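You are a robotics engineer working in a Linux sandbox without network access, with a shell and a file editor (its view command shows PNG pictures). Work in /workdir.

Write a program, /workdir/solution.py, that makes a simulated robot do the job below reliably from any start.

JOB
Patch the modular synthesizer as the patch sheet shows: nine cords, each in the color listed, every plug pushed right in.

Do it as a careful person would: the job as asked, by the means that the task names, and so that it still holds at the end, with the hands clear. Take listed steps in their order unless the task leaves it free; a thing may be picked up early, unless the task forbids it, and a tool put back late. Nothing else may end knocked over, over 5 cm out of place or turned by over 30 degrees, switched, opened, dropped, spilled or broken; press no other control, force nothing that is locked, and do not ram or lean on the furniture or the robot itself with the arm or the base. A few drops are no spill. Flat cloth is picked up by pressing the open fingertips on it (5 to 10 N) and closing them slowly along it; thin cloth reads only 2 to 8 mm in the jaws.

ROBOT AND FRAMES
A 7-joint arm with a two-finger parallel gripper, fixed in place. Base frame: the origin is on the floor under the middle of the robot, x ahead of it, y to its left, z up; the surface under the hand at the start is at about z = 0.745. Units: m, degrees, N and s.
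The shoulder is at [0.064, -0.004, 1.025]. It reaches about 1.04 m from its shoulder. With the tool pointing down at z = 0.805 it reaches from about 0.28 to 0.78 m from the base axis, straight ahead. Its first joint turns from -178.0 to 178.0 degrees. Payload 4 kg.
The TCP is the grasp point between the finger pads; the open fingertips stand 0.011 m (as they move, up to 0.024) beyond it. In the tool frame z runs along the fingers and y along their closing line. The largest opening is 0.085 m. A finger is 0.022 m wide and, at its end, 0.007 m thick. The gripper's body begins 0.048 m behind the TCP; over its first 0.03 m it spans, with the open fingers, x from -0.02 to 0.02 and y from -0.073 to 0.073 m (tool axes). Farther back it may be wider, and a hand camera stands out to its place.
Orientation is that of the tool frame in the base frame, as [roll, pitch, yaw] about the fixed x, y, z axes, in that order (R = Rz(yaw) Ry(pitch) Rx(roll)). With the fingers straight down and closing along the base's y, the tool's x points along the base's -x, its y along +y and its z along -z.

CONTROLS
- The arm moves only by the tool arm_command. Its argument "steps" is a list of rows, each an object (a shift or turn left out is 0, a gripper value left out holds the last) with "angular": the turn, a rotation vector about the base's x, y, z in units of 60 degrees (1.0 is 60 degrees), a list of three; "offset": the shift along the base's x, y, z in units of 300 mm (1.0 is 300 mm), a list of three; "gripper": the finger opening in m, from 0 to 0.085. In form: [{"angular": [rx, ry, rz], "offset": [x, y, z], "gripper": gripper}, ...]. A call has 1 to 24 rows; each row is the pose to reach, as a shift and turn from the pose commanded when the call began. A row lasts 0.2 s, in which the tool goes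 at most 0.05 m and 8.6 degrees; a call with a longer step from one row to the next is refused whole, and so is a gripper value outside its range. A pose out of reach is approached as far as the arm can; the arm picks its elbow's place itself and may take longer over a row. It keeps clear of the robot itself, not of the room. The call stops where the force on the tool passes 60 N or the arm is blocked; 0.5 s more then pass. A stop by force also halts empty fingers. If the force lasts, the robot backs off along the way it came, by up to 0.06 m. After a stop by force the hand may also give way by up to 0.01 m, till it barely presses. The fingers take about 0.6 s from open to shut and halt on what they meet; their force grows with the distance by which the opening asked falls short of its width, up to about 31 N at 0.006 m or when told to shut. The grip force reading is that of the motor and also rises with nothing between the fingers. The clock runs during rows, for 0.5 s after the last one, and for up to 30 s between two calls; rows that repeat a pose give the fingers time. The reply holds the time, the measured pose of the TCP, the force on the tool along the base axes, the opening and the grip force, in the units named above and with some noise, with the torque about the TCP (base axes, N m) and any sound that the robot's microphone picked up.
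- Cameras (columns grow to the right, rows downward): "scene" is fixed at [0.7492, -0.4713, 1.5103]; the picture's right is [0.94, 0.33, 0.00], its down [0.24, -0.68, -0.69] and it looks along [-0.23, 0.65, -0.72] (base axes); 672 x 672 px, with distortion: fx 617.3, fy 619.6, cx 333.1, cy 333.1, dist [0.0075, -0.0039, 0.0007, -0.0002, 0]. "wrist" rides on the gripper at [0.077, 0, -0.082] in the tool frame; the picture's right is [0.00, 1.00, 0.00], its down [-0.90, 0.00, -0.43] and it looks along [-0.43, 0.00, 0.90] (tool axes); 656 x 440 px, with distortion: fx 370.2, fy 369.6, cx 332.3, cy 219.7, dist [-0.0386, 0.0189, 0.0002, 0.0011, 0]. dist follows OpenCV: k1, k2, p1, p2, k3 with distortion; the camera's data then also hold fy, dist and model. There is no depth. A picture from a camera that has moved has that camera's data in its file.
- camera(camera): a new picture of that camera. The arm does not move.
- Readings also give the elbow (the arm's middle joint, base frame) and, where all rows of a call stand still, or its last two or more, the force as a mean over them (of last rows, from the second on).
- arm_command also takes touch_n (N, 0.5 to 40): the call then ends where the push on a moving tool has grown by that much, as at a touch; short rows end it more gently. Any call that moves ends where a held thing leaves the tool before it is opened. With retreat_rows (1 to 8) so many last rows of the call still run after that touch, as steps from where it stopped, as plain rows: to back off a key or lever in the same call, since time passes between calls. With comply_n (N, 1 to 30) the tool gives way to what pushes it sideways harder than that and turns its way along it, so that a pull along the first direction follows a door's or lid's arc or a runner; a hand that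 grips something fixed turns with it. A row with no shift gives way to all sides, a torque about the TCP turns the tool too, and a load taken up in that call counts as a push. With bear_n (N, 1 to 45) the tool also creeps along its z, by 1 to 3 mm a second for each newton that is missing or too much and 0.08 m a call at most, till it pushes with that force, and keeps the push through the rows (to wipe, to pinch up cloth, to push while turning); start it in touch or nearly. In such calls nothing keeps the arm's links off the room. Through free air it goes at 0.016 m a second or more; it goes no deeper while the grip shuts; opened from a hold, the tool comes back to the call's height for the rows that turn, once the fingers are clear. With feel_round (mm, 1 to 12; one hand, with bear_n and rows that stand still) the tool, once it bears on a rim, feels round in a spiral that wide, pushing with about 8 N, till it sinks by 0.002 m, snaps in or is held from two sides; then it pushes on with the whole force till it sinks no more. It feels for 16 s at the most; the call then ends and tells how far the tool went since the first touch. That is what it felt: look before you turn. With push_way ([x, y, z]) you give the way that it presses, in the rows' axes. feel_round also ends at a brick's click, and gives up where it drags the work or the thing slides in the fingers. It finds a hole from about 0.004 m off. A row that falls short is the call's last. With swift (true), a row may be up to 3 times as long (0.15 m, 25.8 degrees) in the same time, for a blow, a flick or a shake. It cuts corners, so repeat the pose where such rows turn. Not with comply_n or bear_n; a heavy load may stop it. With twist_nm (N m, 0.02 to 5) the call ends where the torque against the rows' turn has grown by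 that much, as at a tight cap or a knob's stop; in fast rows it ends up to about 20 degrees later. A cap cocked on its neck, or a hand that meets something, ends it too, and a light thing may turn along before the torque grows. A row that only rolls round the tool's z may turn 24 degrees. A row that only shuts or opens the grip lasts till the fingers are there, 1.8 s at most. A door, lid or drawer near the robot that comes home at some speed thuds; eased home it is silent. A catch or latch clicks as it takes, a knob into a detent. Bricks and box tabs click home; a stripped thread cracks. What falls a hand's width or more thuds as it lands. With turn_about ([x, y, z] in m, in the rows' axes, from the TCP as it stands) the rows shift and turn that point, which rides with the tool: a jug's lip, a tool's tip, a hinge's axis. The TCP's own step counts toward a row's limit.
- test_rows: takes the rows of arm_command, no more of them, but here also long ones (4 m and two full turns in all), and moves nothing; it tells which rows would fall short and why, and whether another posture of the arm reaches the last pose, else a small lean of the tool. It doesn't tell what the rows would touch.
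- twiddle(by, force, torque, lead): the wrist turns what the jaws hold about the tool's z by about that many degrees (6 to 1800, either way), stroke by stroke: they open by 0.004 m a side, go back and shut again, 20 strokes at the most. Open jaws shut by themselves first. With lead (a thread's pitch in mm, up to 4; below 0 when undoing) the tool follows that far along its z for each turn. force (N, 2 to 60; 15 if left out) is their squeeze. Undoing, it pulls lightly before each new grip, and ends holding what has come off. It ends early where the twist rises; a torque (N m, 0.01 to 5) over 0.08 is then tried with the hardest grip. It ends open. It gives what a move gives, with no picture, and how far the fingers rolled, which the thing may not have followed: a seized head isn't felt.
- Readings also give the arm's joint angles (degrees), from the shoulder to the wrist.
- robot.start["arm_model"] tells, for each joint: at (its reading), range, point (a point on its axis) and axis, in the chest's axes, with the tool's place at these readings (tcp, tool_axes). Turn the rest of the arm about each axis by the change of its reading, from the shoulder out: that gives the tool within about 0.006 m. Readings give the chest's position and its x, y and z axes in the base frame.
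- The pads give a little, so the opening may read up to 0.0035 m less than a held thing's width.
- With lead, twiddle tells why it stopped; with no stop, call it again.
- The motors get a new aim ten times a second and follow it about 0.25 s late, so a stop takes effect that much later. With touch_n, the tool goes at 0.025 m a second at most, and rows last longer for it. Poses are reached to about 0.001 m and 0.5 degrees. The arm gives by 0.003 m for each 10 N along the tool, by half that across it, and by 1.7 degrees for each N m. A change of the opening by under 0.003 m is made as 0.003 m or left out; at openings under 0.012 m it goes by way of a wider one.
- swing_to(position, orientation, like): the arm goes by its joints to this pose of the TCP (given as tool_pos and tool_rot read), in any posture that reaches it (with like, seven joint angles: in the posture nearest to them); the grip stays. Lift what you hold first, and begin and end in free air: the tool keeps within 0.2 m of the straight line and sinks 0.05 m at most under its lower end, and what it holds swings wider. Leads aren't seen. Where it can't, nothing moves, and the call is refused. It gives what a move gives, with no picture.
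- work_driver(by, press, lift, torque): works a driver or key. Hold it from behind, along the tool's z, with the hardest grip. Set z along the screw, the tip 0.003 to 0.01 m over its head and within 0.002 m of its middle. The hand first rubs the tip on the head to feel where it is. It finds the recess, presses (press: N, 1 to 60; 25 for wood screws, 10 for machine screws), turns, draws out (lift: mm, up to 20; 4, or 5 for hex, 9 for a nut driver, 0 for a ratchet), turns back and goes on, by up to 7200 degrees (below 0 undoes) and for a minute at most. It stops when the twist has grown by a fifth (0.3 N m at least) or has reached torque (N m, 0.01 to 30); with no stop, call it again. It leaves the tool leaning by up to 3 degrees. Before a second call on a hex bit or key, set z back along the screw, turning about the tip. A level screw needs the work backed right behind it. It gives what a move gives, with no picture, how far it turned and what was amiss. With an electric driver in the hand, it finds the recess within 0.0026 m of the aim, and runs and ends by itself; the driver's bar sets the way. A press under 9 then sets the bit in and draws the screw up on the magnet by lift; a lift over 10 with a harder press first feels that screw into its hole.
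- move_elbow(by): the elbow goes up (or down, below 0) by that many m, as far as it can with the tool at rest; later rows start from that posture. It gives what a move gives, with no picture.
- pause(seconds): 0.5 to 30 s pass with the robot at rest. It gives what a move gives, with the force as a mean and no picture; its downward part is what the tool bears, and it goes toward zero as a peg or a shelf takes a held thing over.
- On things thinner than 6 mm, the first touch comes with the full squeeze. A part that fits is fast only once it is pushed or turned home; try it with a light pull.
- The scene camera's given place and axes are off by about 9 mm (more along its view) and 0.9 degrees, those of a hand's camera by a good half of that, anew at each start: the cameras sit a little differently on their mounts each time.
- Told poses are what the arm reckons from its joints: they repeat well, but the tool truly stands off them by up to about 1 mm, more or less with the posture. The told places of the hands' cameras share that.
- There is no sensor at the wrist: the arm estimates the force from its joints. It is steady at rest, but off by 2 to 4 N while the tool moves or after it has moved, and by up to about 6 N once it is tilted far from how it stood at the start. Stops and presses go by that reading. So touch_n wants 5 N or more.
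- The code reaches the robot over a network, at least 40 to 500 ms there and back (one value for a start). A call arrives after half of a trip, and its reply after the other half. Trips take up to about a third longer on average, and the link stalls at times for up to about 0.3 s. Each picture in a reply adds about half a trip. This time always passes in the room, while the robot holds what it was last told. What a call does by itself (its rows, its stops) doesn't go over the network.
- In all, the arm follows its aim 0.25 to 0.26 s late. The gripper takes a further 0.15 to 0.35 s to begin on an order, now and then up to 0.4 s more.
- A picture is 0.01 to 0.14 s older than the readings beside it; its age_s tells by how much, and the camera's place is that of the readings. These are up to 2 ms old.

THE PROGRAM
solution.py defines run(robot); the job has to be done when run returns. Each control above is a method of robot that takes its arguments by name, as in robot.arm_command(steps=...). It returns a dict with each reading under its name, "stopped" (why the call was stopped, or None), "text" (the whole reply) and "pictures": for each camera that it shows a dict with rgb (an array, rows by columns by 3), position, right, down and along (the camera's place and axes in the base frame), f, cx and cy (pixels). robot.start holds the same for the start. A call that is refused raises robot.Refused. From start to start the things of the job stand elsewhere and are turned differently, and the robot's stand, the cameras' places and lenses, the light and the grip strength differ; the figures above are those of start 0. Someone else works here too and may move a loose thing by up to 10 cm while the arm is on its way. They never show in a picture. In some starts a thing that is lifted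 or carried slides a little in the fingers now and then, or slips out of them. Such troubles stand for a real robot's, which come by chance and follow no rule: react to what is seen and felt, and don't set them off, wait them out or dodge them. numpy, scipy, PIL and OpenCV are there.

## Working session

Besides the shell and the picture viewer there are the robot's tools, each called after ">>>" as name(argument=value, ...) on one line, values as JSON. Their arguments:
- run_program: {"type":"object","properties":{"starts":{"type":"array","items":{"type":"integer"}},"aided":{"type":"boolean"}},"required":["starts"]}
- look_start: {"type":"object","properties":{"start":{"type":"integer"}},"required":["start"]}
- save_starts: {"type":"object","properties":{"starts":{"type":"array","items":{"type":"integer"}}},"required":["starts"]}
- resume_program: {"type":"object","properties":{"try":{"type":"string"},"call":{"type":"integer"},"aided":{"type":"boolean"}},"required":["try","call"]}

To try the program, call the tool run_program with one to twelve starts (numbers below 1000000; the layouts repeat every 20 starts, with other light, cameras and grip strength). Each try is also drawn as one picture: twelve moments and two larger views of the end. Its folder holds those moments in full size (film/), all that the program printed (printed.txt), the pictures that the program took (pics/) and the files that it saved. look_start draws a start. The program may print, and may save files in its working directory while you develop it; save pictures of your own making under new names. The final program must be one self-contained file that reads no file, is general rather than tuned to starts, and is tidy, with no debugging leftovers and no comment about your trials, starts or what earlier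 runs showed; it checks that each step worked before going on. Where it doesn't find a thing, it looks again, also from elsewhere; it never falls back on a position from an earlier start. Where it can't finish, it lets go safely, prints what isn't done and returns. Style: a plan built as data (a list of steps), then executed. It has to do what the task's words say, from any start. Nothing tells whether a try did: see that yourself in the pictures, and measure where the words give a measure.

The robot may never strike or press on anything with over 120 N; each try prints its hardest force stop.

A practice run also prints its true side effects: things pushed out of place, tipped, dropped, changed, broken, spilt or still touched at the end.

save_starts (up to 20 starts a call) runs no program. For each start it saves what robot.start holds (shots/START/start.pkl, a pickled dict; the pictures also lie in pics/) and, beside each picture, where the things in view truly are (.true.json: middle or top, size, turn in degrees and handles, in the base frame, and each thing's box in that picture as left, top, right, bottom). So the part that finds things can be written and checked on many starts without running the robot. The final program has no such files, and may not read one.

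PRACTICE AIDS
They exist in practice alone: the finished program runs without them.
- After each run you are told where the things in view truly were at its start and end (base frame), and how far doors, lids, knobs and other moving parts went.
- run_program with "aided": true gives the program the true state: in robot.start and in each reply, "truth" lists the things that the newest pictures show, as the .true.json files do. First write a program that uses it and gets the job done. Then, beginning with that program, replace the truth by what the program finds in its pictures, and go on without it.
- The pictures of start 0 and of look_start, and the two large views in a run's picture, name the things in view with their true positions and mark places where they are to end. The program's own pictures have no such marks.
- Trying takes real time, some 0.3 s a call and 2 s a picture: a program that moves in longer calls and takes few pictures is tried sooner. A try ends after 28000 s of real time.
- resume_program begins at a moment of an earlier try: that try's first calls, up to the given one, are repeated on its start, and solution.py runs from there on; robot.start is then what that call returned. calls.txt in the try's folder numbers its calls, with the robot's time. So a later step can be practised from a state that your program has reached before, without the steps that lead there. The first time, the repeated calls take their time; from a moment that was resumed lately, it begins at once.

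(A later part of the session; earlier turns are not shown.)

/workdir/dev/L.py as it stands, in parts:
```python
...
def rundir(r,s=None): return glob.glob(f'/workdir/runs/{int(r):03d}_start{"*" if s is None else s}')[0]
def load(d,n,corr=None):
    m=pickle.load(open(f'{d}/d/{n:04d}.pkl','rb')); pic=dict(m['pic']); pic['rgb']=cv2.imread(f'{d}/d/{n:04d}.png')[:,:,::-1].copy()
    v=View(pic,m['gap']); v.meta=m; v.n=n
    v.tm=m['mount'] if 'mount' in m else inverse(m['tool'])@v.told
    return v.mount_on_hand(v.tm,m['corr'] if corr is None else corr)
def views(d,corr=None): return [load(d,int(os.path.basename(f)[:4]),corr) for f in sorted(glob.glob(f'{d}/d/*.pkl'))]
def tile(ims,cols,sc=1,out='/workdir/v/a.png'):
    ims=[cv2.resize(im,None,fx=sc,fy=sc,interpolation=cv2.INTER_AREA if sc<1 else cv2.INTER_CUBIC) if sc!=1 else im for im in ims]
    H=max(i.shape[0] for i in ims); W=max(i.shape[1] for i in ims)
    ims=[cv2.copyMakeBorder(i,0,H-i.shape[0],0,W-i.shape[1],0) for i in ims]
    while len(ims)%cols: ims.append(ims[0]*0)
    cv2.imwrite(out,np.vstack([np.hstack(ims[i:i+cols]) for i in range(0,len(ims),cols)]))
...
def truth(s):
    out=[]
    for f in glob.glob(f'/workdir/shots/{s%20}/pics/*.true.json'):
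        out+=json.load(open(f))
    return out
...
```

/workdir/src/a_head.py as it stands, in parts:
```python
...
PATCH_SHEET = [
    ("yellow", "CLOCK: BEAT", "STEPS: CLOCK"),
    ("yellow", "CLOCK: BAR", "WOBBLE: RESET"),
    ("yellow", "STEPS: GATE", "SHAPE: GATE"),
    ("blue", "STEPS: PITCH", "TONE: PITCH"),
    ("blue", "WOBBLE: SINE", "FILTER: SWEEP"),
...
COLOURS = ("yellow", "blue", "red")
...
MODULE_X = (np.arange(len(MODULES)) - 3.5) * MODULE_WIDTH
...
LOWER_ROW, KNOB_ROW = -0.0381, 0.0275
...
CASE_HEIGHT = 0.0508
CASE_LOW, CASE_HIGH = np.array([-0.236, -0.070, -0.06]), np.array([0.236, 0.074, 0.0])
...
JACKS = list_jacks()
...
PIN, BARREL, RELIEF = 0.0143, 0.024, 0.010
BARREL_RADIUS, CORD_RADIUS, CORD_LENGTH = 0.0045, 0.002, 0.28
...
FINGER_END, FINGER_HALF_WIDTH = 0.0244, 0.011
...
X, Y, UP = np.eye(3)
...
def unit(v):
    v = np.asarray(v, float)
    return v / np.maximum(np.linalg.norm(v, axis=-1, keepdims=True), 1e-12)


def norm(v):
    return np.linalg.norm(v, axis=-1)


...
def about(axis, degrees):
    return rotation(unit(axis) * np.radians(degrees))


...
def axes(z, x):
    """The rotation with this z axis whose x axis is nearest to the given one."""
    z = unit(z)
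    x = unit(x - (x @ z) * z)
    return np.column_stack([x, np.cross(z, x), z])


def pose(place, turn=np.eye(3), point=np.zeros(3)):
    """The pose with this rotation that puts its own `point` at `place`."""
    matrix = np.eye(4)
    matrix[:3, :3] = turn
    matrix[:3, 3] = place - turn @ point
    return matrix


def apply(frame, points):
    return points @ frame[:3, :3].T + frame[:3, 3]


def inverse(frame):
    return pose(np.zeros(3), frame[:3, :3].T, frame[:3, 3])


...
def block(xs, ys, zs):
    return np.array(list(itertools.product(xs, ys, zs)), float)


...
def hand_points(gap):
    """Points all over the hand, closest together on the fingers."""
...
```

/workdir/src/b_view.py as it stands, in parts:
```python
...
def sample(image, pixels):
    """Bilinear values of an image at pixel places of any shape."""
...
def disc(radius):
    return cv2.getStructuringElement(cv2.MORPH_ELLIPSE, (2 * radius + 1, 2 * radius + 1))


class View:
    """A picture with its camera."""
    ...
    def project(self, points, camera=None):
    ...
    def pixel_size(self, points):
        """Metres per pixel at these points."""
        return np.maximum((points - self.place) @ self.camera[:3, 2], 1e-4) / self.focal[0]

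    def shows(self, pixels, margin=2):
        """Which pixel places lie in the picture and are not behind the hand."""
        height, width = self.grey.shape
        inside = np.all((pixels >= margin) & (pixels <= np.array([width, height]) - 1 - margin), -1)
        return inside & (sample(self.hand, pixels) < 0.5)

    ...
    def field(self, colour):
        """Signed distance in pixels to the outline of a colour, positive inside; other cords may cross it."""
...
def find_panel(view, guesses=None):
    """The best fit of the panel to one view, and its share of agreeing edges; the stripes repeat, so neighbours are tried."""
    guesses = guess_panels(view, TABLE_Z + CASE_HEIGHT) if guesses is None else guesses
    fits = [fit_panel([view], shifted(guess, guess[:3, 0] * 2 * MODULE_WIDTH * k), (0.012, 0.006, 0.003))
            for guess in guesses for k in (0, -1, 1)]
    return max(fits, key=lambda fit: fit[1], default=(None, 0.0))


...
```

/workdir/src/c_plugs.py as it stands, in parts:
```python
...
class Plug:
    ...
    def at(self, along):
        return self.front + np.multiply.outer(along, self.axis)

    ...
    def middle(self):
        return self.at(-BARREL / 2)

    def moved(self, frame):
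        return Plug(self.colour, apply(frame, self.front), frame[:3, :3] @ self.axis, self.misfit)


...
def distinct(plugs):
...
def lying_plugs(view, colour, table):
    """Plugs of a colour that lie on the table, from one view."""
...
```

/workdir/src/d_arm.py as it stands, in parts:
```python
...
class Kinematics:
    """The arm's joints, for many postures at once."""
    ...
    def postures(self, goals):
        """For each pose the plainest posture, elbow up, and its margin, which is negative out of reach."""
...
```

```bash
cd /workdir; cat dev/e7.py dev/L.py dev/m.py; cat dev/e8.py
```

```text
def go(arm,goal,grip=None,**k):
    K=arm.kinematics; q,m=K.postures([goal]); rows=path_through([arm.aim,goal])
    e,mm,el=K.track(arm.joints,[rows]); log('go',np.degrees(q[0]).round(),m,np.degrees(e[0]).round(),mm)
    if mm[0]>3: assert arm.follow(np.concatenate([rows,rows[-1:]]),grip)
    else:
        assert arm.swing(goal,q[0])
        if grip is not None: arm.grip(grip)
def grasp_pose(plug,slant,depth=0.0042,setback=0.003):
    a=plug.axis; up=unit(UP-a*a[2]); s,c=np.sin(np.radians(slant)),np.cos(np.radians(slant))
    R=axes(a*c-up*s,-a*s-up*c)
    return pose(plug.at(-setback-0.022*s)-up*depth,R,np.array([0.011,0,FINGER_END]))
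def upright(held,place,heading):
    R=axes(-UP,heading)@axes(held.axis,UP).T
    return pose(place,R,held.at(PIN))
def pick(arm,plug,table,slant=60):
    go(arm,viewpoint(plug.middle,0.2,-level(plug.axis),-25),0.017); v1=arm.look()
    plug=min(lying_plugs(v1,plug.colour,table),key=lambda p:norm(p.middle-plug.middle)); log('close',plug)
    G=grasp_pose(plug,slant); assert arm.move(shifted(G,UP*0.035),rest=1); v2=arm.look()
    p2=fit_plug([v1,v2],plug); log('stereo',p2); plug=fit_plug([v1,v2],plug,table+BARREL_RADIUS); log('flat',plug)
    G=grasp_pose(plug,slant); assert arm.move(G,step=0.012,rest=1); arm.look(); arm.scene(); arm.grip(0); v=arm.look()
    held=plug.moved(inverse(v.tool)); log('held',held); held.front[1]=0; held.axis=unit(held.axis*[1,0,1]); return held
def insert(arm,P,held,jack,heading):
    J=apply(P,JACKS[jack]); assert arm.move(upright(held,J+UP*0.016,heading),step=0.015,rest=1); v=arm.look(); arm.scene()
    P2,sh=fit_panel([v],P,(0.003,0.0015)); J=apply(P2,JACKS[jack]); log('jack',sh)
    assert arm.move(upright(held,J+UP*0.008,heading),step=0.005); arm.note(arm.reply); raw=arm.pose; v=arm.look(); off=v.tool@inverse(raw)
    P2,sh=fit_panel([v],P2,(0.0015,)); J=apply(P2,JACKS[jack]); R=upright(held,J,heading)[:3,:3]; F=axes(UP,np.cross(heading,UP))
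    def state():
        T=off@arm.pose; return T,apply(T,held.at(PIN))-J
    def down(dz,o,ff=0):
        T,t=state() if not arm.fresh else (arm.pose,apply(arm.pose,held.at(PIN))-J); arm.fresh=False
        corr=(o-t)*[1,1,0]; w=rotation_vector(R@T[:3,:3].T)
        tip=apply(arm.aim,held.at(PIN)); arm.move(pose(tip+corr*0.8-UP*dz-heading*ff*dz,rotation(w*0.7)@arm.aim[:3,:3],held.at(PIN)))
        T,t=state(); return t@F*1e3,(t+J-apply(arm.aim,held.at(PIN)))@F*1e3
    arm.fresh=True
    for ox,oy in ((0,0),(0,0.8),(0,-0.8),(0,1.5),(0,-1.5),(0.8,0),(-0.8,0),(1.4,0),(-1.4,0)):
        o=F@np.array([ox,oy,0])*1e-3; out=[]
        for dz in (0.003,0.002,0.002,0.002,0.002,0.0015,0.0015):
            t,df=down(dz,o); out.append(f'({t[0]:.1f},{t[1]:.1f},{t[2]:.1f}|{df[2]:.1f}|{arm.force[2]:.0f})')
            if df[2]>3.2: break
        log('probe',ox,oy,*out); arm.look(True)
        arm.move(upright(held,J+UP*0.0075+o,heading),step=0.004); arm.look(True); arm.note(arm.reply)
    o=np.zeros(3)
    for k in range(18):
        t,df=down(0.002,o); log('push',t.round(1),df.round(1),arm.force)
        if arm.force[2]>24: break
    arm.look(True)
    for k in range(3): t,df=down(-0.004,o); log('push',t.round(1),df.round(1),arm.force)
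    arm.grip(0.016); arm.look(True)
    A=shifted(arm.aim,-arm.aim[:3,2]*0.035); arm.move(A,step=0.015); arm.look(); arm.scene()
def run(robot):
    arm=Arm(robot); sc=View(robot.start['pictures']['scene']); V=[arm.view_of(robot.start['pictures']['wrist'])]
    P,sh=find_panel(sc)
    def see(t,d,h,l):
        go(arm,P@viewpoint(np.array(t),d,about(UP,h)@Y,l),0.02); V.append(arm.look())
    see([-0.11,-0.13,0],0.32,0,0)
    P,sh=find_panel(V[1],[P]); log(sh)
    see([-0.3,-0.14,0],0.31,0,0)
    see([-0.1,0.0,0],0.2,-20,10)
    see([0.08,-0.03,0],0.22,25,0)
    see([0.3,-0.14,0],0.31,0,0)
    see([0.11,-0.14,0],0.31,0,0)
    P,arm.correction,q=calibrate(V,P,arm.told_mount); log('cal',panel_numbers(P),arm.correction,q)
    pickle.dump((P,arm.correction),open('cal.pkl','wb')); table=P[2,3]-CASE_HEIGHT
    plugs=[p for c in ('red',) for v in (V[1],V[-1]) for p in lying_plugs(v,c,table)]
    plug=min(plugs,key=lambda p:norm(p.middle-apply(P,np.array([0.05,-0.15,-0.05])))+p.misfit*50); log(plug)
    held=pick(arm,plug,table)
    arm.shift(UP*0.1,step=0.02); arm.look(); arm.shift(UP*0.1,step=0.02); arm.shift(UP*0.13,step=0.02); arm.look(); arm.scene()
    jack='TONE: RAMP'; J=apply(P,JACKS[jack]); u,v=P[:3,0],P[:3,1]
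    d=about(UP,45)@v; heading=about(UP,-10)@v; L=J-d*0.21; L[2]=table
    R=axes(-UP,heading); hang=held.at(-0.065)
    go(arm,pose(L+UP*0.345,R,hang)); arm.scene(); arm.move(arm.aim,rest=3); arm.scene(); arm.look()
    arm.move(pose(L+UP*0.30+d*0.01,R,hang),step=0.015); arm.scene()
    arm.move(pose(L+UP*0.24+d*0.08,R,hang),step=0.02); arm.scene()
    E=upright(held,J+UP*0.05-heading*0.03,heading); M=between(arm.aim,E,[0.5])[0]
    assert arm.move(M,step=0.02,turn=6); arm.scene(); assert arm.move(E,step=0.02,turn=6); arm.scene(); arm.look()
    insert(arm,P,held,jack,heading)
    arm.move(P@viewpoint(JACKS[jack]+[0.05,-0.12,0],0.28,Y,0),step=0.02); v1=arm.look(); arm.scene()
    arm.shift(u*0.12); v2=arm.look()
    for p in lying_plugs(v2,'red',table): log('after',apply(inverse(P),p.front)-JACKS[jack],p.axis@P[:3,:3],p.misfit)
import sys,glob,pickle,json,os,time
import numpy as np, cv2
src=''.join(open(f).read() for f in sorted(glob.glob('/workdir/src/*.py')))
exec(compile(src,'all','exec'),globals())
np.set_printoptions(precision=4,suppress=True,linewidth=200)
def log(*a): print(*[np.round(x, 4) if isinstance(x, (np.ndarray, float)) else x for x in a])
def rundir(r,s=None): return glob.glob(f'/workdir/runs/{int(r):03d}_start{"*" if s is None else s}')[0]
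def load(d,n,corr=None):
    m=pickle.load(open(f'{d}/d/{n:04d}.pkl','rb')); pic=dict(m['pic']); pic['rgb']=cv2.imread(f'{d}/d/{n:04d}.png')[:,:,::-1].copy()
    v=View(pic,m['gap']); v.meta=m; v.n=n
    v.tm=m['mount'] if 'mount' in m else inverse(m['tool'])@v.told
    return v.mount_on_hand(v.tm,m['corr'] if corr is None else corr)
def views(d,corr=None): return [load(d,int(os.path.basename(f)[:4]),corr) for f in sorted(glob.glob(f'{d}/d/*.pkl'))]
def tile(ims,cols,sc=1,out='/workdir/v/a.png'):
    ims=[cv2.resize(im,None,fx=sc,fy=sc,interpolation=cv2.INTER_AREA if sc<1 else cv2.INTER_CUBIC) if sc!=1 else im for im in ims]
    H=max(i.shape[0] for i in ims); W=max(i.shape[1] for i in ims)
    ims=[cv2.copyMakeBorder(i,0,H-i.shape[0],0,W-i.shape[1],0) for i in ims]
    while len(ims)%cols: ims.append(ims[0]*0)
    cv2.imwrite(out,np.vstack([np.hstack(ims[i:i+cols]) for i in range(0,len(ims),cols)]))
def bgr(v,g=0.8): return (255*(v.rgb[:,:,::-1]/255.)**g).astype('uint8').copy()
def ip(p,k=1): return tuple(int(round(float(x))) for x in np.clip((np.asarray(p)+0.5)*k-0.5,-5000,5000))
def draw_plug(im,v,p,k=1,col=(0,255,0),txt=True):
    a,b=v.project(p.at(np.array([-BARREL,PIN])))
    for q in v.project(outline(p.front,p.axis,v.place)): cv2.circle(im,ip(q,k),1 if k>1 else 0,col,-1)
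    cv2.line(im,ip(a,k),ip(b,k),col,1); cv2.circle(im,ip(b,k),2,col,-1)
    if txt: cv2.putText(im,'%.2f'%(p.misfit*1e3),ip(b+[3,0],k),0,.35,(255,255,255),1)
def truth(s):
    out=[]
    for f in glob.glob(f'/workdir/shots/{s%20}/pics/*.true.json'):
        out+=json.load(open(f))
    return out
def zoom(v,centre,half,k,plugs=(),colour=None,g=0.8):
    x,y=np.round(v.project(centre)).astype(int); hx,hy=half if isinstance(half,tuple) else (half,half); x=int(np.clip(x,hx,v.rgb.shape[1]-hx)); y=int(np.clip(y,hy,v.rgb.shape[0]-hy))
    im=cv2.resize(bgr(v,g)[y-hy:y+hy,x-hx:x+hx],None,fx=k,fy=k,interpolation=cv2.INTER_CUBIC); o=np.array([x-hx,y-hy])
    if colour:
        f=cv2.resize(v.field(colour)[y-hy:y+hy,x-hx:x+hx],None,fx=k,fy=k,interpolation=cv2.INTER_LINEAR)
        cs,_=cv2.findContours((f>0).astype('uint8'),cv2.RETR_LIST,cv2.CHAIN_APPROX_NONE); cv2.drawContours(im,cs,-1,(255,255,0),1)
    for p in plugs:
        for q in v.project(outline(p.front,p.axis,v.place)): cv2.circle(im,ip(q-o,k),2,(0,255,0),-1)
        cv2.circle(im,ip(v.project(p.at(PIN))-o,k),3,(0,255,255),1)
    cv2.putText(im,str(getattr(v,'n','')),(3,14),0,.5,(255,255,255),1)
    zoom.o=o
    return im
import sys,cv2,numpy as np,glob,os
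# m.py run start cols scale n1 n2 ...
d=glob.glob(f'/workdir/runs/{int(sys.argv[1]):03d}_start{sys.argv[2]}')[0]; cols,sc=int(sys.argv[3]),float(sys.argv[4]); ims=[]
crop=[int(k) for k in os.environ.get('CROP','0,0,672,672').split(',')]
wc=[int(k) for k in os.environ.get('WCROP','0,0,656,440').split(',')]; W,H=wc[2]-wc[0],wc[3]-wc[1]
names=sys.argv[5:] or [os.path.basename(f)[:4] for f in sorted(glob.glob(d+'/d/*.png'))]
if len(names)==1 and '-' in names[0]:
    a,b=map(int,names[0].split('-')); names=[os.path.basename(f)[:4] for f in sorted(glob.glob(d+'/d/*.png')) if a<=int(os.path.basename(f)[:4])<=b]
for n in names:
    f=glob.glob(f'{d}/d/{int(n):04d}*.png')[0]; im=cv2.imread(f)
    if f.endswith('s.png'):
        im=im[crop[1]:crop[3],crop[0]:crop[2]]; k=min(W/im.shape[1],H/im.shape[0]); im=cv2.resize(im,None,fx=k,fy=k,interpolation=cv2.INTER_CUBIC)
        im=cv2.copyMakeBorder(im,0,H-im.shape[0],0,W-im.shape[1],0)
    else: im=im[wc[1]:wc[3],wc[0]:wc[2]]
    im=(255*(im/255.)**0.8).astype('uint8')
    im=cv2.resize(im,None,fx=sc,fy=sc,interpolation=cv2.INTER_AREA if sc<1 else cv2.INTER_CUBIC); cv2.putText(im,str(int(n)),(5,18),0,.6,(0,255,0),2); ims.append(im)
while len(ims)%cols: ims.append(ims[0]*0)
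cv2.imwrite('/workdir/v/a.png',np.vstack([np.hstack(ims[i:i+cols]) for i in range(0,len(ims),cols)]))
def run(robot):
    arm=Arm(robot); P,arm.correction=pickle.load(open('/workdir/runs/009_start14/cal.pkl','rb')); arm.mounts=[pickle.load(open('/workdir/runs/009_start14/d/0153.pkl','rb'))['mount']]
    arm.shift(UP*0.0055); arm.grip(0.016); arm.look(); h=level(arm.pose[:3,2])
    arm.shift(UP*0.012+h*0.003); arm.grip(0); arm.look(); p0=arm.pose[:3,3].copy(); F=axes(UP,np.cross(h,UP))
    for k in range(20):
        arm.shift(-UP*0.002-h*0.0004); r=arm.reply; print(k,((arm.pose[:3,3]-p0)@F*1e3).round(1),(arm.force@F).round(1),r['finger_gap'],r['gripper_force'],'snap' in r['text'])
        if k%6==5: arm.look(True)
        if arm.force[2]>42: break
    arm.look(True); arm.scene()
```

View /workdir/start0/pics/000_scene.png

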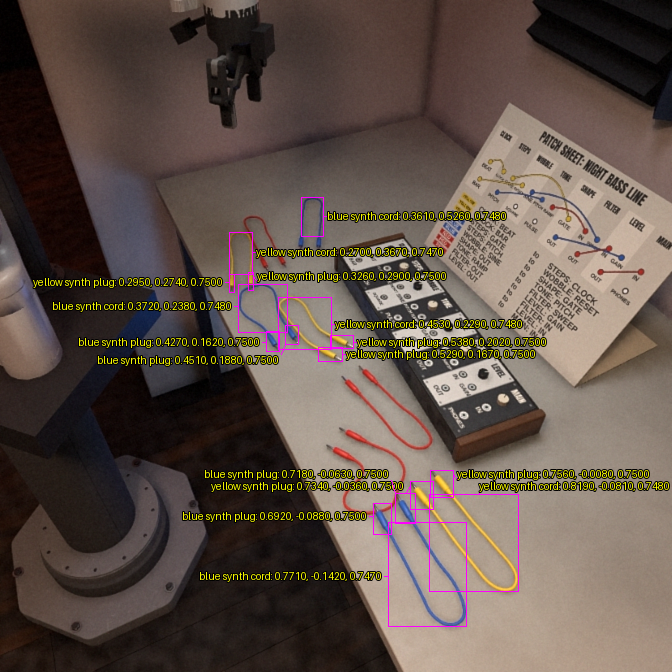

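```bash
cd /workdir/dev; ls ../runs/010_start14 ../runs/010_start14/d; cat ../runs/010_start14/printed.txt | head -30; WCROP=200,150,460,400 CROP=250,200,560,480 python m.py 10 14 4 1.2; grep -E "^push" ../runs/009_start14/log.txt
```

```text
../runs/010_start14:
calls.txt
d
film
film.png
log.txt
pics
printed.txt
solution.py

../runs/010_start14/d:
0003.pkl
0003.png
0006.pkl
0006.png
0013.pkl
0013.png
0020.pkl
0020.png
0027.pkl
0027.png
0030.pkl
0030.png
0031s.png
0 [-0.   0.4 -0.2] [-3.2 -1.6  3.2] 0.0053 35.6 False
1 [ 0.   0.4 -0.2] [-3.3 -0.6  5.8] 0.0053 35.4 False
2 [-0.1  0.5 -0.3] [-2.9 -2.2  8.9] 0.0053 35.2 False
3 [-0.1  0.9 -0.6] [-3.1 -2.8 11.4] 0.0053 35.1 False
4 [-0.1  0.8 -0.8] [-3.7 -2.3 14. ] 0.0053 35.9 False
5 [-0.1  0.9 -0.9] [-3.8 -2.8 16.7] 0.0053 35.0 False
6 [-0.1  0.9 -1. ] [-2.8 -2.2 19.7] 0.0053 35.3 False
7 [-0.2  1.  -1.1] [-2.5 -2.8 21.6] 0.0053 35.1 False
8 [-0.2  1.1 -1.3] [-2.9 -3.8 24.4] 0.0053 35.7 False
9 [-0.3  0.7 -2. ] [-3.3 -3.2 25.4] 0.0053 35.3 False
10 [-0.3  0.7 -2.2] [-2.9 -3.3 27.5] 0.0053 35.2 False
11 [-0.4  0.6 -2.4] [-2.7 -4.2 30.4] 0.0053 35.0 False
12 [-0.4  0.5 -2.7] [-2.6 -5.7 33.2] 0.0053 35.0 False
13 [ -0.1  -7.6 -14.6] [-2.9 -3.1  2.4] 0.0 29.8 False
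14 [ -0.1  -7.  -21.7] [ -4.3 -10.2  15.3] 0.0 27.7 False
15 [ -0.   -7.2 -21.8] [ -4.1 -11.4  18.5] 0.0 28.1 False
16 [ -0.1  -7.3 -21.9] [ -3.3 -11.7  21.8] 0.0 28.1 False
17 [ -0.   -7.3 -21.9] [ -3.  -12.9  24.9] 0.0 28.5 False
18 [ -0.1  -7.4 -22. ] [ -2.5 -13.7  28.1] 0.0 27.8 False
19 [  0.   -7.4 -22. ] [ -1.7 -12.8  29.7] 0.0 27.8 False
push [ 0.5 -0.2  5.8] [ 0.2 -0.5  0.3] [0.  3.5 0.5]
push [-0.8  0.3  3.5] [-0.7 -0.1 -0. ] [-0.9  2.4  0.6]
push [ 0.6 -0.2  1.8] [ 0.  -0.4  0.3] [-0.1  2.9 -1.3]
push [-0.2  0.2  0.2] [-0.3 -0.2  0.7] [-0.2  3.1  0.1]
push [-0.6 -0.  -1.8] [-0.9 -0.2  0.7] [-0.2  2.1  0.5]
push [-0.2  0.  -3.4] [-1.  -0.2  1.1] [-1.3  3.7  2.5]
push [-0.1  0.1 -4.1] [-1.1 -0.1  2.4] [-2.7  1.6  4.3]
push [-0.5  0.  -4.6] [-1.6 -0.1  3.9] [-2.3  3.1  6.9]
push [-0.4  0.5 -5.3] [-1.9  0.4  5.2] [-3.6  2.5  7.6]
push [-0.4  0.7 -8.2] [-2.2  1.   4.3] [-2.4  3.9  5.9]
push [-0.3  0.7 -8.5] [-2.5  1.6  6. ] [-2.8  3.5  8.7]
push [-0.1  0.6 -8.8] [-2.5  2.   7.7] [-3.1  4.4 11. ]
push [-0.1  0.6 -9. ] [-2.6  2.5  9.5] [-2.2  4.8 13.6]
push [-0.2  0.5 -9.8] [-2.8  2.9 10.7] [-2.9  3.8 16.5]
push [  0.1   0.6 -10.4] [-2.6  3.4 12.1] [-3.3  3.6 19.1]
push [  0.4   0.7 -10.2] [-2.3  4.  14.3] [-2.1  2.4 20.8]
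push [  0.3   0.8 -10.5] [-2.   4.7 16. ] [-2.6  2.3 22.3]
push [  0.3   0.7 -14.6] [-1.8  5.3 13.9] [-0.2  5.  19.3]
push [  0.3   0.7 -14.7] [-1.5  5.3  9.8] [ 0.6  6.8 12.4]
push [  0.2   0.3 -14.7] [-1.3  5.5  5.8] [2.9 8.9 6.1]
push [  0.1   0.2 -14.7] [-1.2  5.6  1.8] [ 4.8 10.3  0.2]
```

View /workdir/v/a.png

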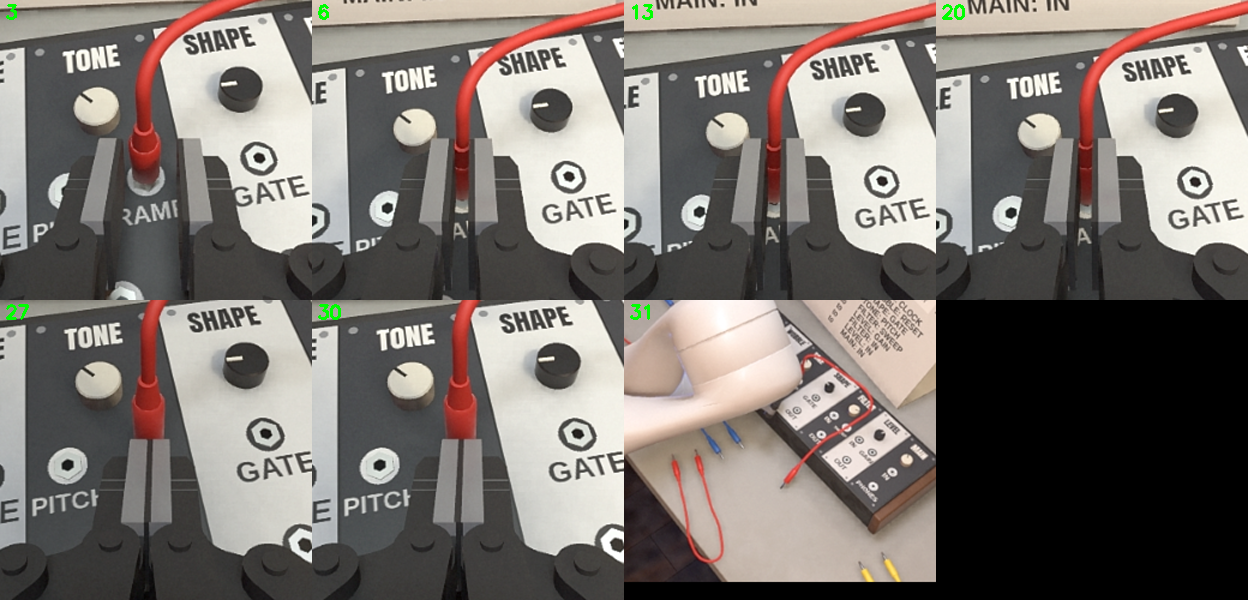

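```bash
cd /workdir/dev; cat > t12.py <<'E'
from L import *
import collections
def grasp_pose(plug,slant,depth=0.0042,setback=0.003):
    a=plug.axis; up=unit(UP-a*a[2]); s,c=np.sin(np.radians(slant)),np.cos(np.radians(slant))
    R=axes(a*c-up*s,-a*s-up*c)
    return pose(plug.at(-setback-0.022*s)-up*depth,R,np.array([0.011,0,FINGER_END]))
def upright(held,place,heading):
    R=axes(-UP,heading)@axes(held.axis,UP).T
    return pose(place,R,held.at(PIN))
USED=[j for p in PATCH_SHEET for j in p[1:]]
Ps={}
for s in range(20):
    st=pickle.load(open(f'/workdir/shots/{s}/start.pkl','rb')); K=Kinematics(st)
    P,sh=find_panel(View(st['pictures']['scene'])); P[2,3]=0.7958; Ps[s]=P
    tr=truth(s); pl=[t for t in tr if 'plug' in t.get('name',t.get('what',''))]
    if s==0: print(tr[0])
    out=[]
    for sl in (60,68,76):
        pg=Plug('red',np.zeros(3),X); held=pg.moved(inverse(grasp_pose(pg,sl)))
        G=[upright(held,apply(P,JACKS[j])-UP*PIN,about(UP,h)@P[:3,1]) for j in USED for h in (-20,-10,0,10,20)]
        q,m=K.postures(G); m=m.reshape(-1,5)
        out.append('%d: h0 min %.0f, best min %.0f n<5 %d'%(sl,m[:,2].min(),m.max(1).min(),(m[:,2]<5).sum()))
    print(s,apply(inverse(P),K.shoulder)[:2].round(2),' | '.join(out))
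pickle.dump(Ps,open('scenepanels.pkl','wb'))
E
python t12.py
```

```text
Traceback (most recent call last):
  File "/workdir/dev/t12.py", line 15, in <module>
    tr=truth(s); pl=[t for t in tr if 'plug' in t.get('name',t.get('what',''))]
                                                ^^^^^
AttributeError: 'str' object has no attribute 'get'
```

```bash
cd /workdir/dev; head -c 900 ../shots/0/pics/000_scene.true.json; echo; sed -i '/tr=truth/d;/print(tr\[0\])/d' t12.py; python t12.py
```

```text
{"time_s": 0.0, "things": [{"name": "yellow synth cord", "centre": [0.27, 0.367, 0.747], "corners": [[0.255, 0.425, 0.747], [0.23, 0.414, 0.747], [0.286, 0.294, 0.75], [0.317, 0.31, 0.749]], "top_z": 0.75, "box": [229, 232, 252, 274]}, {"name": "yellow synth plug", "centre": [0.295, 0.274, 0.75], "size": [0.009, 0.009, 0.047], "yaw": 25.0, "tilt": 90, "foot_top_z": [0.745, 0.754], "box": [229, 274, 234, 292]}, {"name": "yellow synth plug", "centre": [0.326, 0.29, 0.75], "size": [0.009, 0.009, 0.047], "yaw": 112.0, "tilt": 92, "foot_top_z": [0.745, 0.755], "box": [248, 272, 253, 290]}, {"name": "yellow synth cord", "centre": [0.453, 0.229, 0.748], "corners": [[0.518, 0.207, 0.75], [0.415, 0.277, 0.747], [0.4, 0.255, 0.747], [0.508, 0.173, 0.75]], "top_z": 0.75, "box": [278, 297, 331, 349]}, {"name": "yellow synth plug", "centre": [0.529, 0.167, 0.75], "size": [0.009, 0.009, 0.047], "yaw":
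0 [-0.19 -0.62] 60: h0 min 18, best min 31 n<5 0 | 68: h0 min 15, best min 29 n<5 0 | 76: h0 min 15, best min 29 n<5 0
1 [-0.15 -0.68] 60: h0 min 41, best min 54 n<5 0 | 68: h0 min 37, best min 51 n<5 0 | 76: h0 min 29, best min 38 n<5 0
2 [-0.26 -0.53] 60: h0 min -5, best min 15 n<5 3 | 68: h0 min -5, best min 15 n<5 3 | 76: h0 min -3, best min 19 n<5 2
3 [-0.24 -0.55] 60: h0 min -2, best min 19 n<5 1 | 68: h0 min -3, best min 19 n<5 2 | 76: h0 min 0, best min 22 n<5 1
4 [-0.13 -0.68] 60: h0 min 40, best min 53 n<5 0 | 68: h0 min 37, best min 50 n<5 0 | 76: h0 min 29, best min 38 n<5 0
5 [-0.1  -0.65] 60: h0 min 31, best min 46 n<5 0 | 68: h0 min 28, best min 44 n<5 0 | 76: h0 min 24, best min 36 n<5 0
6 [-0.21 -0.55] 60: h0 min -3, best min 13 n<5 2 | 68: h0 min -4, best min 12 n<5 2 | 76: h0 min -2, best min 16 n<5 2
7 [-0.09 -0.65] 60: h0 min 30, best min 45 n<5 0 | 68: h0 min 26, best min 43 n<5 0 | 76: h0 min 23, best min 36 n<5 0
8 [-0.2  -0.66] 60: h0 min 32, best min 45 n<5 0 | 68: h0 min 28, best min 42 n<5 0 | 76: h0 min 24, best min 35 n<5 0
9 [-0.24 -0.55] 60: h0 min -3, best min 17 n<5 2 | 68: h0 min -4, best min 17 n<5 2 | 76: h0 min -2, best min 21 n<5 1
10 [-0.14 -0.66] 60: h0 min 37, best min 49 n<5 0 | 68: h0 min 34, best min 47 n<5 0 | 76: h0 min 27, best min 36 n<5 0
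11 [-0.14 -0.58] 60: h0 min 6, best min 20 n<5 0 | 68: h0 min 4, best min 19 n<5 1 | 76: h0 min 6, best min 22 n<5 0
12 [-0.14 -0.58] 60: h0 min 5, best min 18 n<5 1 | 68: h0 min 2, best min 17 n<5 2 | 76: h0 min 5, best min 20 n<5 0
13 [-0.15 -0.62] 60: h0 min 21, best min 35 n<5 0 | 68: h0 min 18, best min 33 n<5 0 | 76: h0 min 17, best min 32 n<5 0
14 [-0.04 -0.59] 60: h0 min 12, best min 33 n<5 0 | 68: h0 min 9, best min 32 n<5 0 | 76: h0 min 12, best min 31 n<5 0
15 [-0.11 -0.7 ] 60: h0 min 48, best min 61 n<5 0 | 68: h0 min 44, best min 53 n<5 0 | 76: h0 min 33, best min 41 n<5 0
16 [-0.13 -0.68] 60: h0 min 40, best min 52 n<5 0 | 68: h0 min 37, best min 49 n<5 0 | 76: h0 min 29, best min 37 n<5 0
17 [-0.1  -0.68] 60: h0 min 43, best min 57 n<5 0 | 68: h0 min 39, best min 52 n<5 0 | 76: h0 min 30, best min 40 n<5 0
18 [-0.17 -0.62] 60: h0 min 20, best min 34 n<5 0 | 68: h0 min 17, best min 32 n<5 0 | 76: h0 min 16, best min 31 n<5 0
19 [-0.23 -0.55] 60: h0 min -3, best min 15 n<5 2 | 68: h0 min -4, best min 14 n<5 2 | 76: h0 min -2, best min 18 n<5 2
```

```bash
cd /workdir/dev; sed -i 's/out+=json.load(open(f))/out+=json.load(open(f))["things"]/' L.py; cat > t13.py <<'E'
from L import *
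Ps=pickle.load(open('scenepanels.pkl','rb'))
pl=[];co=[]
for s in range(20):
    I=inverse(Ps[s])
    for t in truth(s):
        if 'plug' in t['name']: pl.append(apply(I,np.array(t['centre'])))
        elif 'cord' in t['name']: co+=list(apply(I,np.array(t['corners'])))
        elif s<2: print(t['name'],apply(I,np.array(t['centre'])),t.get('size'))
pl=np.array(pl);co=np.array(co); print(len(pl),pl.min(0),pl.max(0),co.min(0),co.max(0))
im=np.zeros((500,1300,3),'uint8')
for p in co: cv2.circle(im,(int(650+p[0]*1000),int(200-p[1]*1000)),2,(255,128,0),-1)
for p in pl: cv2.circle(im,(int(650+p[0]*1000),int(200-p[1]*1000)),3,(0,255,0),-1)
cv2.rectangle(im,(650-236,200-74),(650+236,270),(255,255,255)); cv2.imwrite('../v/a.png',im)
E
python t13.py; cat e5.py; ls ../runs/007_start0 ../runs/007_start0/d; cat t11.py
```

```text
400 [-0.3763 -0.2919 -0.0458] [ 0.3288  0.0449 -0.0448] [-0.5301 -0.3431 -0.0498] [ 0.4754  0.1413 -0.0428]
def go(arm,goal):
    k=arm.kinematics; q,m=k.postures([goal]); rows=path_through([arm.pose,goal])
    e,mm,el=k.track(arm.joints,[rows]); log('go',np.degrees(q[0]).round(),m,np.degrees(e[0]).round(),mm)
    if mm[0]>5 and abs(e[0,2])<0.7 and abs(e[0,4]-q[0,4])<1.5: arm.follow(np.concatenate([rows,rows[-1:]]),0.02)
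    else: arm.swing(goal,q[0])
def run(robot):
    arm=Arm(robot); sc=View(robot.start['pictures']['scene'])
    G=guess_panels(sc,TABLE_Z+CASE_HEIGHT); P=max(G,key=lambda g:fit_panel([sc],g,(0.012,0.006,0.003))[2])
    V=[]
    def see(t,d,h,l):
        go(arm,P@viewpoint(np.array(t),d,about(UP,h)@Y,l)); V.append(arm.look())
    see([0,-0.12,0],0.32,0,0)
    P=guess_panels(V[0],TABLE_Z+CASE_HEIGHT)[0]; P,_,sh=fit_panel(V,P,(0.012,0.006,0.003)); log(panel_numbers(P),sh)
    see([-0.27,-0.13,0],0.31,0,0)
    see([-0.06,-0.03,0],0.22,-45,15)
    see([0.06,-0.03,0],0.22,50,-5)
    see([0.27,-0.13,0],0.31,0,0)
    P[2,3]=TABLE_Z+CASE_HEIGHT
    P,c,sh=fit_panel(V,P,(0.008,0.003,0.0015,0.0015),np.zeros(6)); print(panel_numbers(P).round(4),c.round(4),round(sh,2))
    pickle.dump((P,c),open('cal.pkl','wb'))
../runs/007_start0:
cal.pkl
cal2.pkl
calls.txt
d
film
film.png
log.txt
pics
printed.txt
solution.py

../runs/007_start0/d:
0002.pkl
0002.png
0004.pkl
0004.png
0006.pkl
0006.png
0008.pkl
0008.png
0010.pkl
0010.png
from L import *
out=[]
for s in (0,3,6,8,14):
    d=rundir(7,s); P,c=pickle.load(open(d+'/cal2.pkl','rb')); V=views(d,c)
    T=[t for f in truth(s) for t in ([f] if isinstance(f,dict) else [])] or [t for f in glob.glob(f'/workdir/shots/{s}/pics/*.true.json') for t in json.load(open(f))['things']]
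    for v in (V[0],V[1],V[4]):
      for col in ('yellow','blue'):
        for p in lying_plugs(v,col,TABLE_Z):
            for t in T:
                if t['name']==col+' synth plug' and norm(np.array(t['centre'])-p.middle)<0.01: e=np.array(t['centre'])-p.front; out.append([e@p.axis,e@np.cross(UP,p.axis),p.misfit])
out=np.array(out)*1e3; print(len(out),out.mean(0),out.std(0))
d=rundir(9,14); P,c=pickle.load(open(d+'/cal.pkl','rb')); ims=[]
h=Plug('red',np.array([-0.01026342,0,0.03258865]),unit([-0.86438886,0,0.50281824]))
for n in (46,134,153,158):
    v=load(d,n); p=h.moved(v.tool); ims.append(zoom(v,p.middle,(26,55),5,[p]))
v=load(d,160); P2,sh=fit_panel([v],P,(0.003,0.0015)); p=Plug('red',apply(P2,JACKS['TONE: RAMP']),-UP); print(P2[2,3],sh); ims.append(zoom(v,p.middle,(26,55),5,[p],'red'))
f=fit_plug([v,load(d,163),load(d,166)],p); print(apply(inverse(P2),f.front)-JACKS['TONE: RAMP'],f.axis)
tile(ims,5)
```

View /workdir/v/a.png

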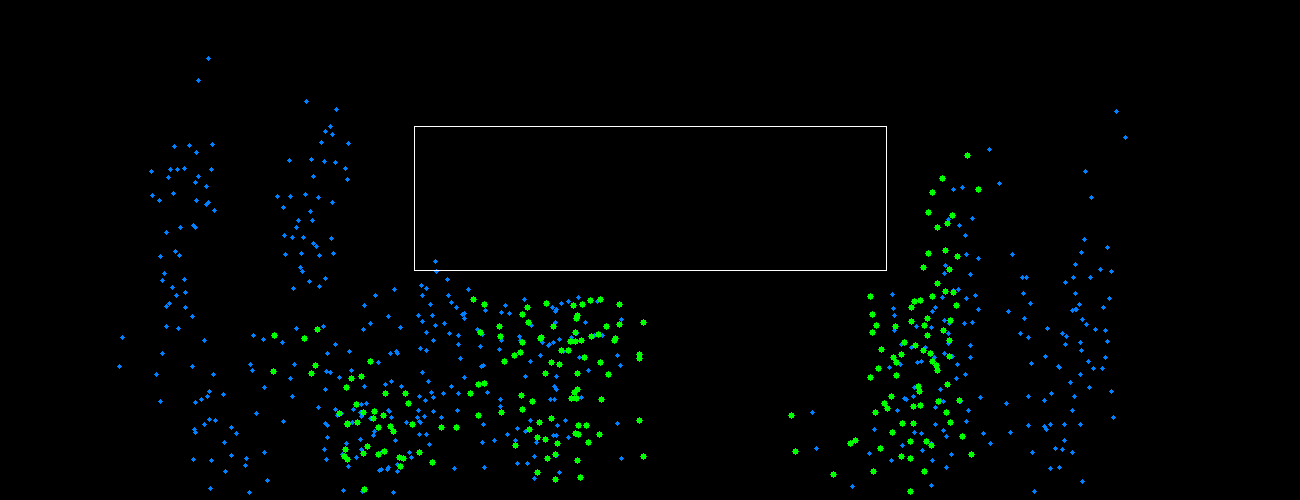

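```bash
cd /workdir; cat > src/e_room.py <<'E'


# ---------------------------------------------------------------- the room

class Room:
    """The synthesizer with its plugs, and all else that the hand has to keep clear of."""

    def __init__(self, panel):
        self.panel = panel
        self.plugged = {}

    @property
    def table(self):
        return self.panel[2, 3] - CASE_HEIGHT

    @property
    def right(self):
        return self.panel[:3, 0]

    @property
    def back(self):
        return self.panel[:3, 1]

    def jack(self, name):
        return apply(self.panel, JACKS[name])

    def spot(self, x, y, height=0.0):
        """The point at this height over the table."""
        return apply(self.panel, np.array([x, y, height - CASE_HEIGHT]))

    def local(self, points):
        return apply(inverse(self.panel), points)

    def obstacles(self, arches):
        """Rounded boxes in the panel frame: case, patch sheet, wall, knobs, plugs, and the space of their cords."""
        boxes = [(CASE_LOW, CASE_HIGH, 0), ([-0.27, 0.09, -1], [0.27, 1, 0.05], 0), ([-0.27, 0.125, -1], [0.27, 1, 0.27], 0),
                 ([-2, -1, -1], [-0.66, 1, 2], 0)]
        boxes += [([x, KNOB_ROW, 0], [x, KNOB_ROW, 0.01], 0.009) for x in MODULE_X]
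        boxes += [(JACKS[name], JACKS[name] + UP * 0.04, BARREL_RADIUS) for name in self.plugged]
        if arches:
            boxes += [(JACKS[name], JACKS[name] + UP * 0.075, 0.045) for name in self.plugged]
        return [np.array(column, np.float32) for column in zip(*boxes)]

    def clearance(self, points, arches=False):
        """Distance of points from the obstacles, up to 0.03 m."""
        local = self.local(points).astype(np.float32)
        flat = local.reshape(-1, 3)
        least = np.full(len(flat), 0.03, np.float32)
        for low, high, radius in zip(*self.obstacles(arches)):
            near = np.flatnonzero((flat[:, 1] > low[1] - radius - 0.03) & (flat[:, 2] < high[2] + radius + 0.03))
            outside = np.maximum(np.maximum(low - flat[near], flat[near] - high), 0)
            least[near] = np.minimum(least[near], norm(outside) - radius)
        return least.reshape(local.shape[:-1])

    def hand_clearance(self, poses, arches=False, table=False):
        """For each pose, how near the hand comes to an obstacle; the fingertips may reach the table unless `table` is set."""
        poses = np.asarray(poses)
        points = HAND @ poses[:, :3, :3].transpose(0, 2, 1) + poses[:, None, :3, 3]
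        height = points[..., 2] - self.table + (0 if table else 0.012 * (HAND[:, 2] > 0))
        return np.minimum(self.clearance(points, arches), height).min(1)


@dataclass
class Cord:
    """A loose cord on the table, as seen from one of its plugs."""
    plug: Plug
    other: Plug = None
    path: np.ndarray = None
    covered: int = 0


class TableMap:
    """What lies on the table, in cells of a millimetre."""

    def __init__(self, room, views, low=(-0.64, -0.38), high=(0.64, 0.2)):
        self.room, self.frame, self.low = room, room.panel, np.array(low)
        xs, ys = (np.arange(a, b, 0.001) for a, b in zip(low, high))
        grid = np.stack([*np.meshgrid(xs, ys), np.full((len(ys), len(xs)), 0.003 - CASE_HEIGHT)], -1)
        free = (np.abs(grid[..., 0]) > CASE_HIGH[0] + 0.06 * (grid[..., 1] > CASE_HIGH[1])) | (grid[..., 1] < CASE_LOW[1])
        points, nearest = apply(self.frame, grid), np.full(free.shape, 9.0)
        self.depth = {colour: np.full(free.shape, -0.6, np.float32) for colour in COLOURS}
        for view in views:
            distance = norm(points - view.place)
            rows, columns = np.nonzero(free & (distance < np.minimum(nearest, 0.6)))
            pixels = view.project(points[rows, columns])
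            shown = view.shows(pixels, 4) & (sample(cv2.dilate(view.hand, disc(4)), pixels) < 0.5)
            cells = rows[shown], columns[shown]
            nearest[cells] = distance[cells]
            for colour in COLOURS:
                self.depth[colour][cells] = sample(view.field(colour), pixels[shown]) * view.pixel_size(points[cells]) * 1000
        self.seen = nearest < 9
        self.taken = (np.max(list(self.depth.values()), 0) > 0).astype(np.uint8)
        self.taken = cv2.morphologyEx(self.taken, cv2.MORPH_OPEN, np.ones((2, 2), np.uint8))

    def cells(self, points):
        return (apply(inverse(self.frame), points)[..., :2] - self.low) * 1000

    def points(self, cells):
        flat = cells / 1000 + self.low
        return apply(self.frame, np.concatenate([flat, np.full(flat.shape[:-1] + (1,), CORD_RADIUS - CASE_HEIGHT)], -1))

    def draw(self, image, points, value, width):
        cv2.polylines(image, [np.round(self.cells(points) * 4).astype(np.int32)], False, value, width, shift=2)

    def heights(self, plugs):
        """How high the loose things stand in each cell."""
        heights = 0.005 * self.taken.astype(np.float32)
        for plug in plugs:
            self.draw(heights, plug.at(np.array([0, PIN - 0.001])), 0.007, 3)
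            self.draw(heights, plug.at(np.array([-0.028, -0.003])), 0.0095, 8)
        return heights

    def in_the_way(self, heights, plug, grasps):
        """For each grasp of the plug, how many points of the fingers would meet other loose things."""
        heights = heights.copy()
        self.draw(heights, plug.at(np.array([-0.036, PIN - 0.003])), 0, 12)
        points = FINGERTIPS @ grasps[:, :3, :3].transpose(0, 2, 1) + grasps[:, None, :3, 3]
        tops = sample(heights, self.cells(points))
        return np.sum((tops > 0.002) & (points[..., 2] < self.room.table + tops), 1)

    def follow(self, plug, others):
        """Trace a plug's cord to one of the other plugs; the path that keeps best to its colour and bends least wins."""
        own = self.depth[plug.colour]
        crossing = np.max([self.depth[colour] for colour in COLOURS if colour != plug.colour], 0)
        toll = np.minimum(np.clip(1.3 - own, 0, 4), np.where(crossing > -1.5, 1.0, 4)).astype(np.float32)
        ends = [(other, *self.cells(other.at(np.array([-BARREL - RELIEF, 0])))) for other in others]
        ahead, start = self.cells(plug.at(np.array([-0.05, -BARREL - RELIEF])))
        paths, bends, costs = start[None, None], np.zeros(1), np.zeros(1)
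        headings = np.array([np.arctan2(*(ahead - start)[::-1])])
        turns = np.radians([-34, -24, -16, -9, -4, 0, 4, 9, 16, 24, 34])
        best = (np.inf, None, None)
        for count in range(1, 61):
            parent, bend = np.repeat(np.arange(len(costs)), len(turns)), np.tile(turns, len(costs))
            heading = headings[parent] + bend
            step = 5 * np.column_stack([np.cos(heading), np.sin(heading)])
            place = paths[parent, -1] + step
            cost = costs[parent] + sample(toll, place) + sample(toll, place - step / 2) + 3 * bend ** 2 + 5 * (bend - bends[parent]) ** 2
            order = np.argsort(cost)
            keys = np.round(np.column_stack([place / 2, heading / 0.25]))[order] @ [1e6, 1e3, 1]
            keep = order[np.sort(np.unique(keys, return_index=True)[1])[:160]]
            paths = np.concatenate([paths[parent[keep]], place[keep, None]], 1)
            headings, bends, costs = heading[keep], bend[keep], cost[keep]
            for other, end, front in ends if count * 0.005 > CORD_LENGTH - 0.03 else ():
                total = costs + 2 * norm(paths[:, -1] - end) + 20 * (1 - unit(step[keep]) @ unit(front - end))
                if total.min() < min(best[0], costs.min() + 25, 85):
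                    best = (total.min(), other, paths[total.argmin()])
        self.cost = best[0]  #DBG
        _, other, path = best
        if other is None:
            path = paths[0][:max(2, np.argmax(np.append(np.cumsum(sample(toll, paths[0]) > 1.5) > 2, True)) - 2)]
        fine = np.concatenate([path[:-1] + k * np.diff(path, axis=0) for k in (0, 0.25, 0.5, 0.75)])
        return Cord(plug, other, self.points(path), int(np.sum(sample(crossing, fine) > 0.7)))

    def cords(self, plugs):
        return [self.follow(plug, [other for other in plugs if other.colour == plug.colour and other is not plug]) for plug in plugs]


def plugs_on_table(room, views, colours=COLOURS):
    """All plugs that lie flat on the table in these views."""
    found = [plug for view in views for colour in colours for plug in lying_plugs(view, colour, room.table)]
    return distinct([plug for plug in found if room.clearance(plug.middle[None])[0] > 0.002])
E
python - <<'E'
import re
s=open('/workdir/src/a_head.py').read()
s=s.rstrip('\n')+'''


OPENING = 0.016
HAND = hand_points(OPENING)
FINGERTIPS = block(np.linspace(-0.011, 0.011, 9), [side * y for side in (-1, 1) for y in (0.0065, 0.009, 0.012, 0.015, 0.018)],
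                   FINGER_END - np.array([0, 0.003, 0.006]))
FINGERTIPS = FINGERTIPS[(np.abs(FINGERTIPS[:, 1]) < 0.016) | (FINGERTIPS[:, 2] < FINGER_END - 0.002)]
'''
open('/workdir/src/a_head.py','w').write(s)
E
cd dev; cat >> L.py <<'E'
def show_map(M,cords=(),crop=None):
    im=np.where(M.seen[...,None],90,30)*np.ones(3); im=im.astype('uint8')
    for c,col in zip(COLOURS,((0,220,220),(255,120,30),(40,40,255))): im[M.depth[c]>0]=col
    for k in cords:
        M.draw(im,k.path,(255,255,255) if k.other is not None else (255,0,255),1); M.draw(im,k.plug.at(np.array([-BARREL,PIN])),(0,255,0),1)
    im=im[::-1].copy()
    for k in cords:
        x,y=M.cells(k.plug.at(PIN)); cv2.putText(im,'%d'%k.covered,(int(x),im.shape[0]-int(y)),0,.4,(255,255,255),1)
    return im
E
cat > t14.py <<'E'
from L import *
ims=[]; print(len(HAND))
for s in map(int,sys.argv[1:]):
    d=rundir(7,s); P,c=pickle.load(open(d+'/cal2.pkl','rb')); V=views(d,c); V=[V[0],V[1],V[4]]
    t=time.time(); R=Room(P); M=TableMap(R,V); t1=time.time(); pl=plugs_on_table(R,V); t2=time.time(); C=[];cs=[]
    for p in pl: C.append(M.follow(p,[o for o in pl if o.colour==p.colour and o is not p])); cs.append('%.0f/%d'%(M.cost,len(C[-1].path)))
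    print(s,len(pl),sum(k.other is not None for k in C),'%.1f %.1f %.1f'%(t1-t,t2-t1,time.time()-t2),*cs)
    ims.append(show_map(M,C)[60:,80:-80])
tile(ims,2,0.75)
E
python t14.py 0 1 3 6 8 9
```

```text
2042
0 18 18 0.4 0.9 0.4 45/59 21/59 21/59 40/59 37/58 45/59 24/60 41/58 38/58 8/60 51/60 8/60 51/60 24/60 85/60 78/58 83/59 79/58
1 17 12 0.3 0.7 0.4 inf/59 15/60 inf/59 inf/59 47/57 inf/59 14/60 24/60 36/59 27/60 38/59 52/57 28/60 29/60 inf/59 67/58 67/57
3 17 13 0.3 0.7 0.4 26/60 27/60 17/60 45/59 43/59 67/59 31/58 19/60 inf/59 inf/59 75/57 69/59 49/60 50/60 32/58 inf/59 inf/59
6 18 16 0.3 0.9 0.4 25/59 47/60 inf/59 11/60 39/59 50/58 27/59 44/60 inf/59 49/61 38/59 11/60 44/60 42/60 53/59 38/60 77/58 76/57
8 16 12 0.3 0.7 0.4 43/59 23/60 21/58 inf/59 27/60 67/59 43/59 23/58 70/59 inf/59 64/59 81/59 61/59 83/59 inf/59 inf/59
9 17 13 0.3 0.8 0.4 20/59 23/59 17/60 15/58 17/60 16/58 inf/59 22/59 21/59 inf/59 13/61 74/60 12/61 inf/59 54/60 52/60 inf/59
```

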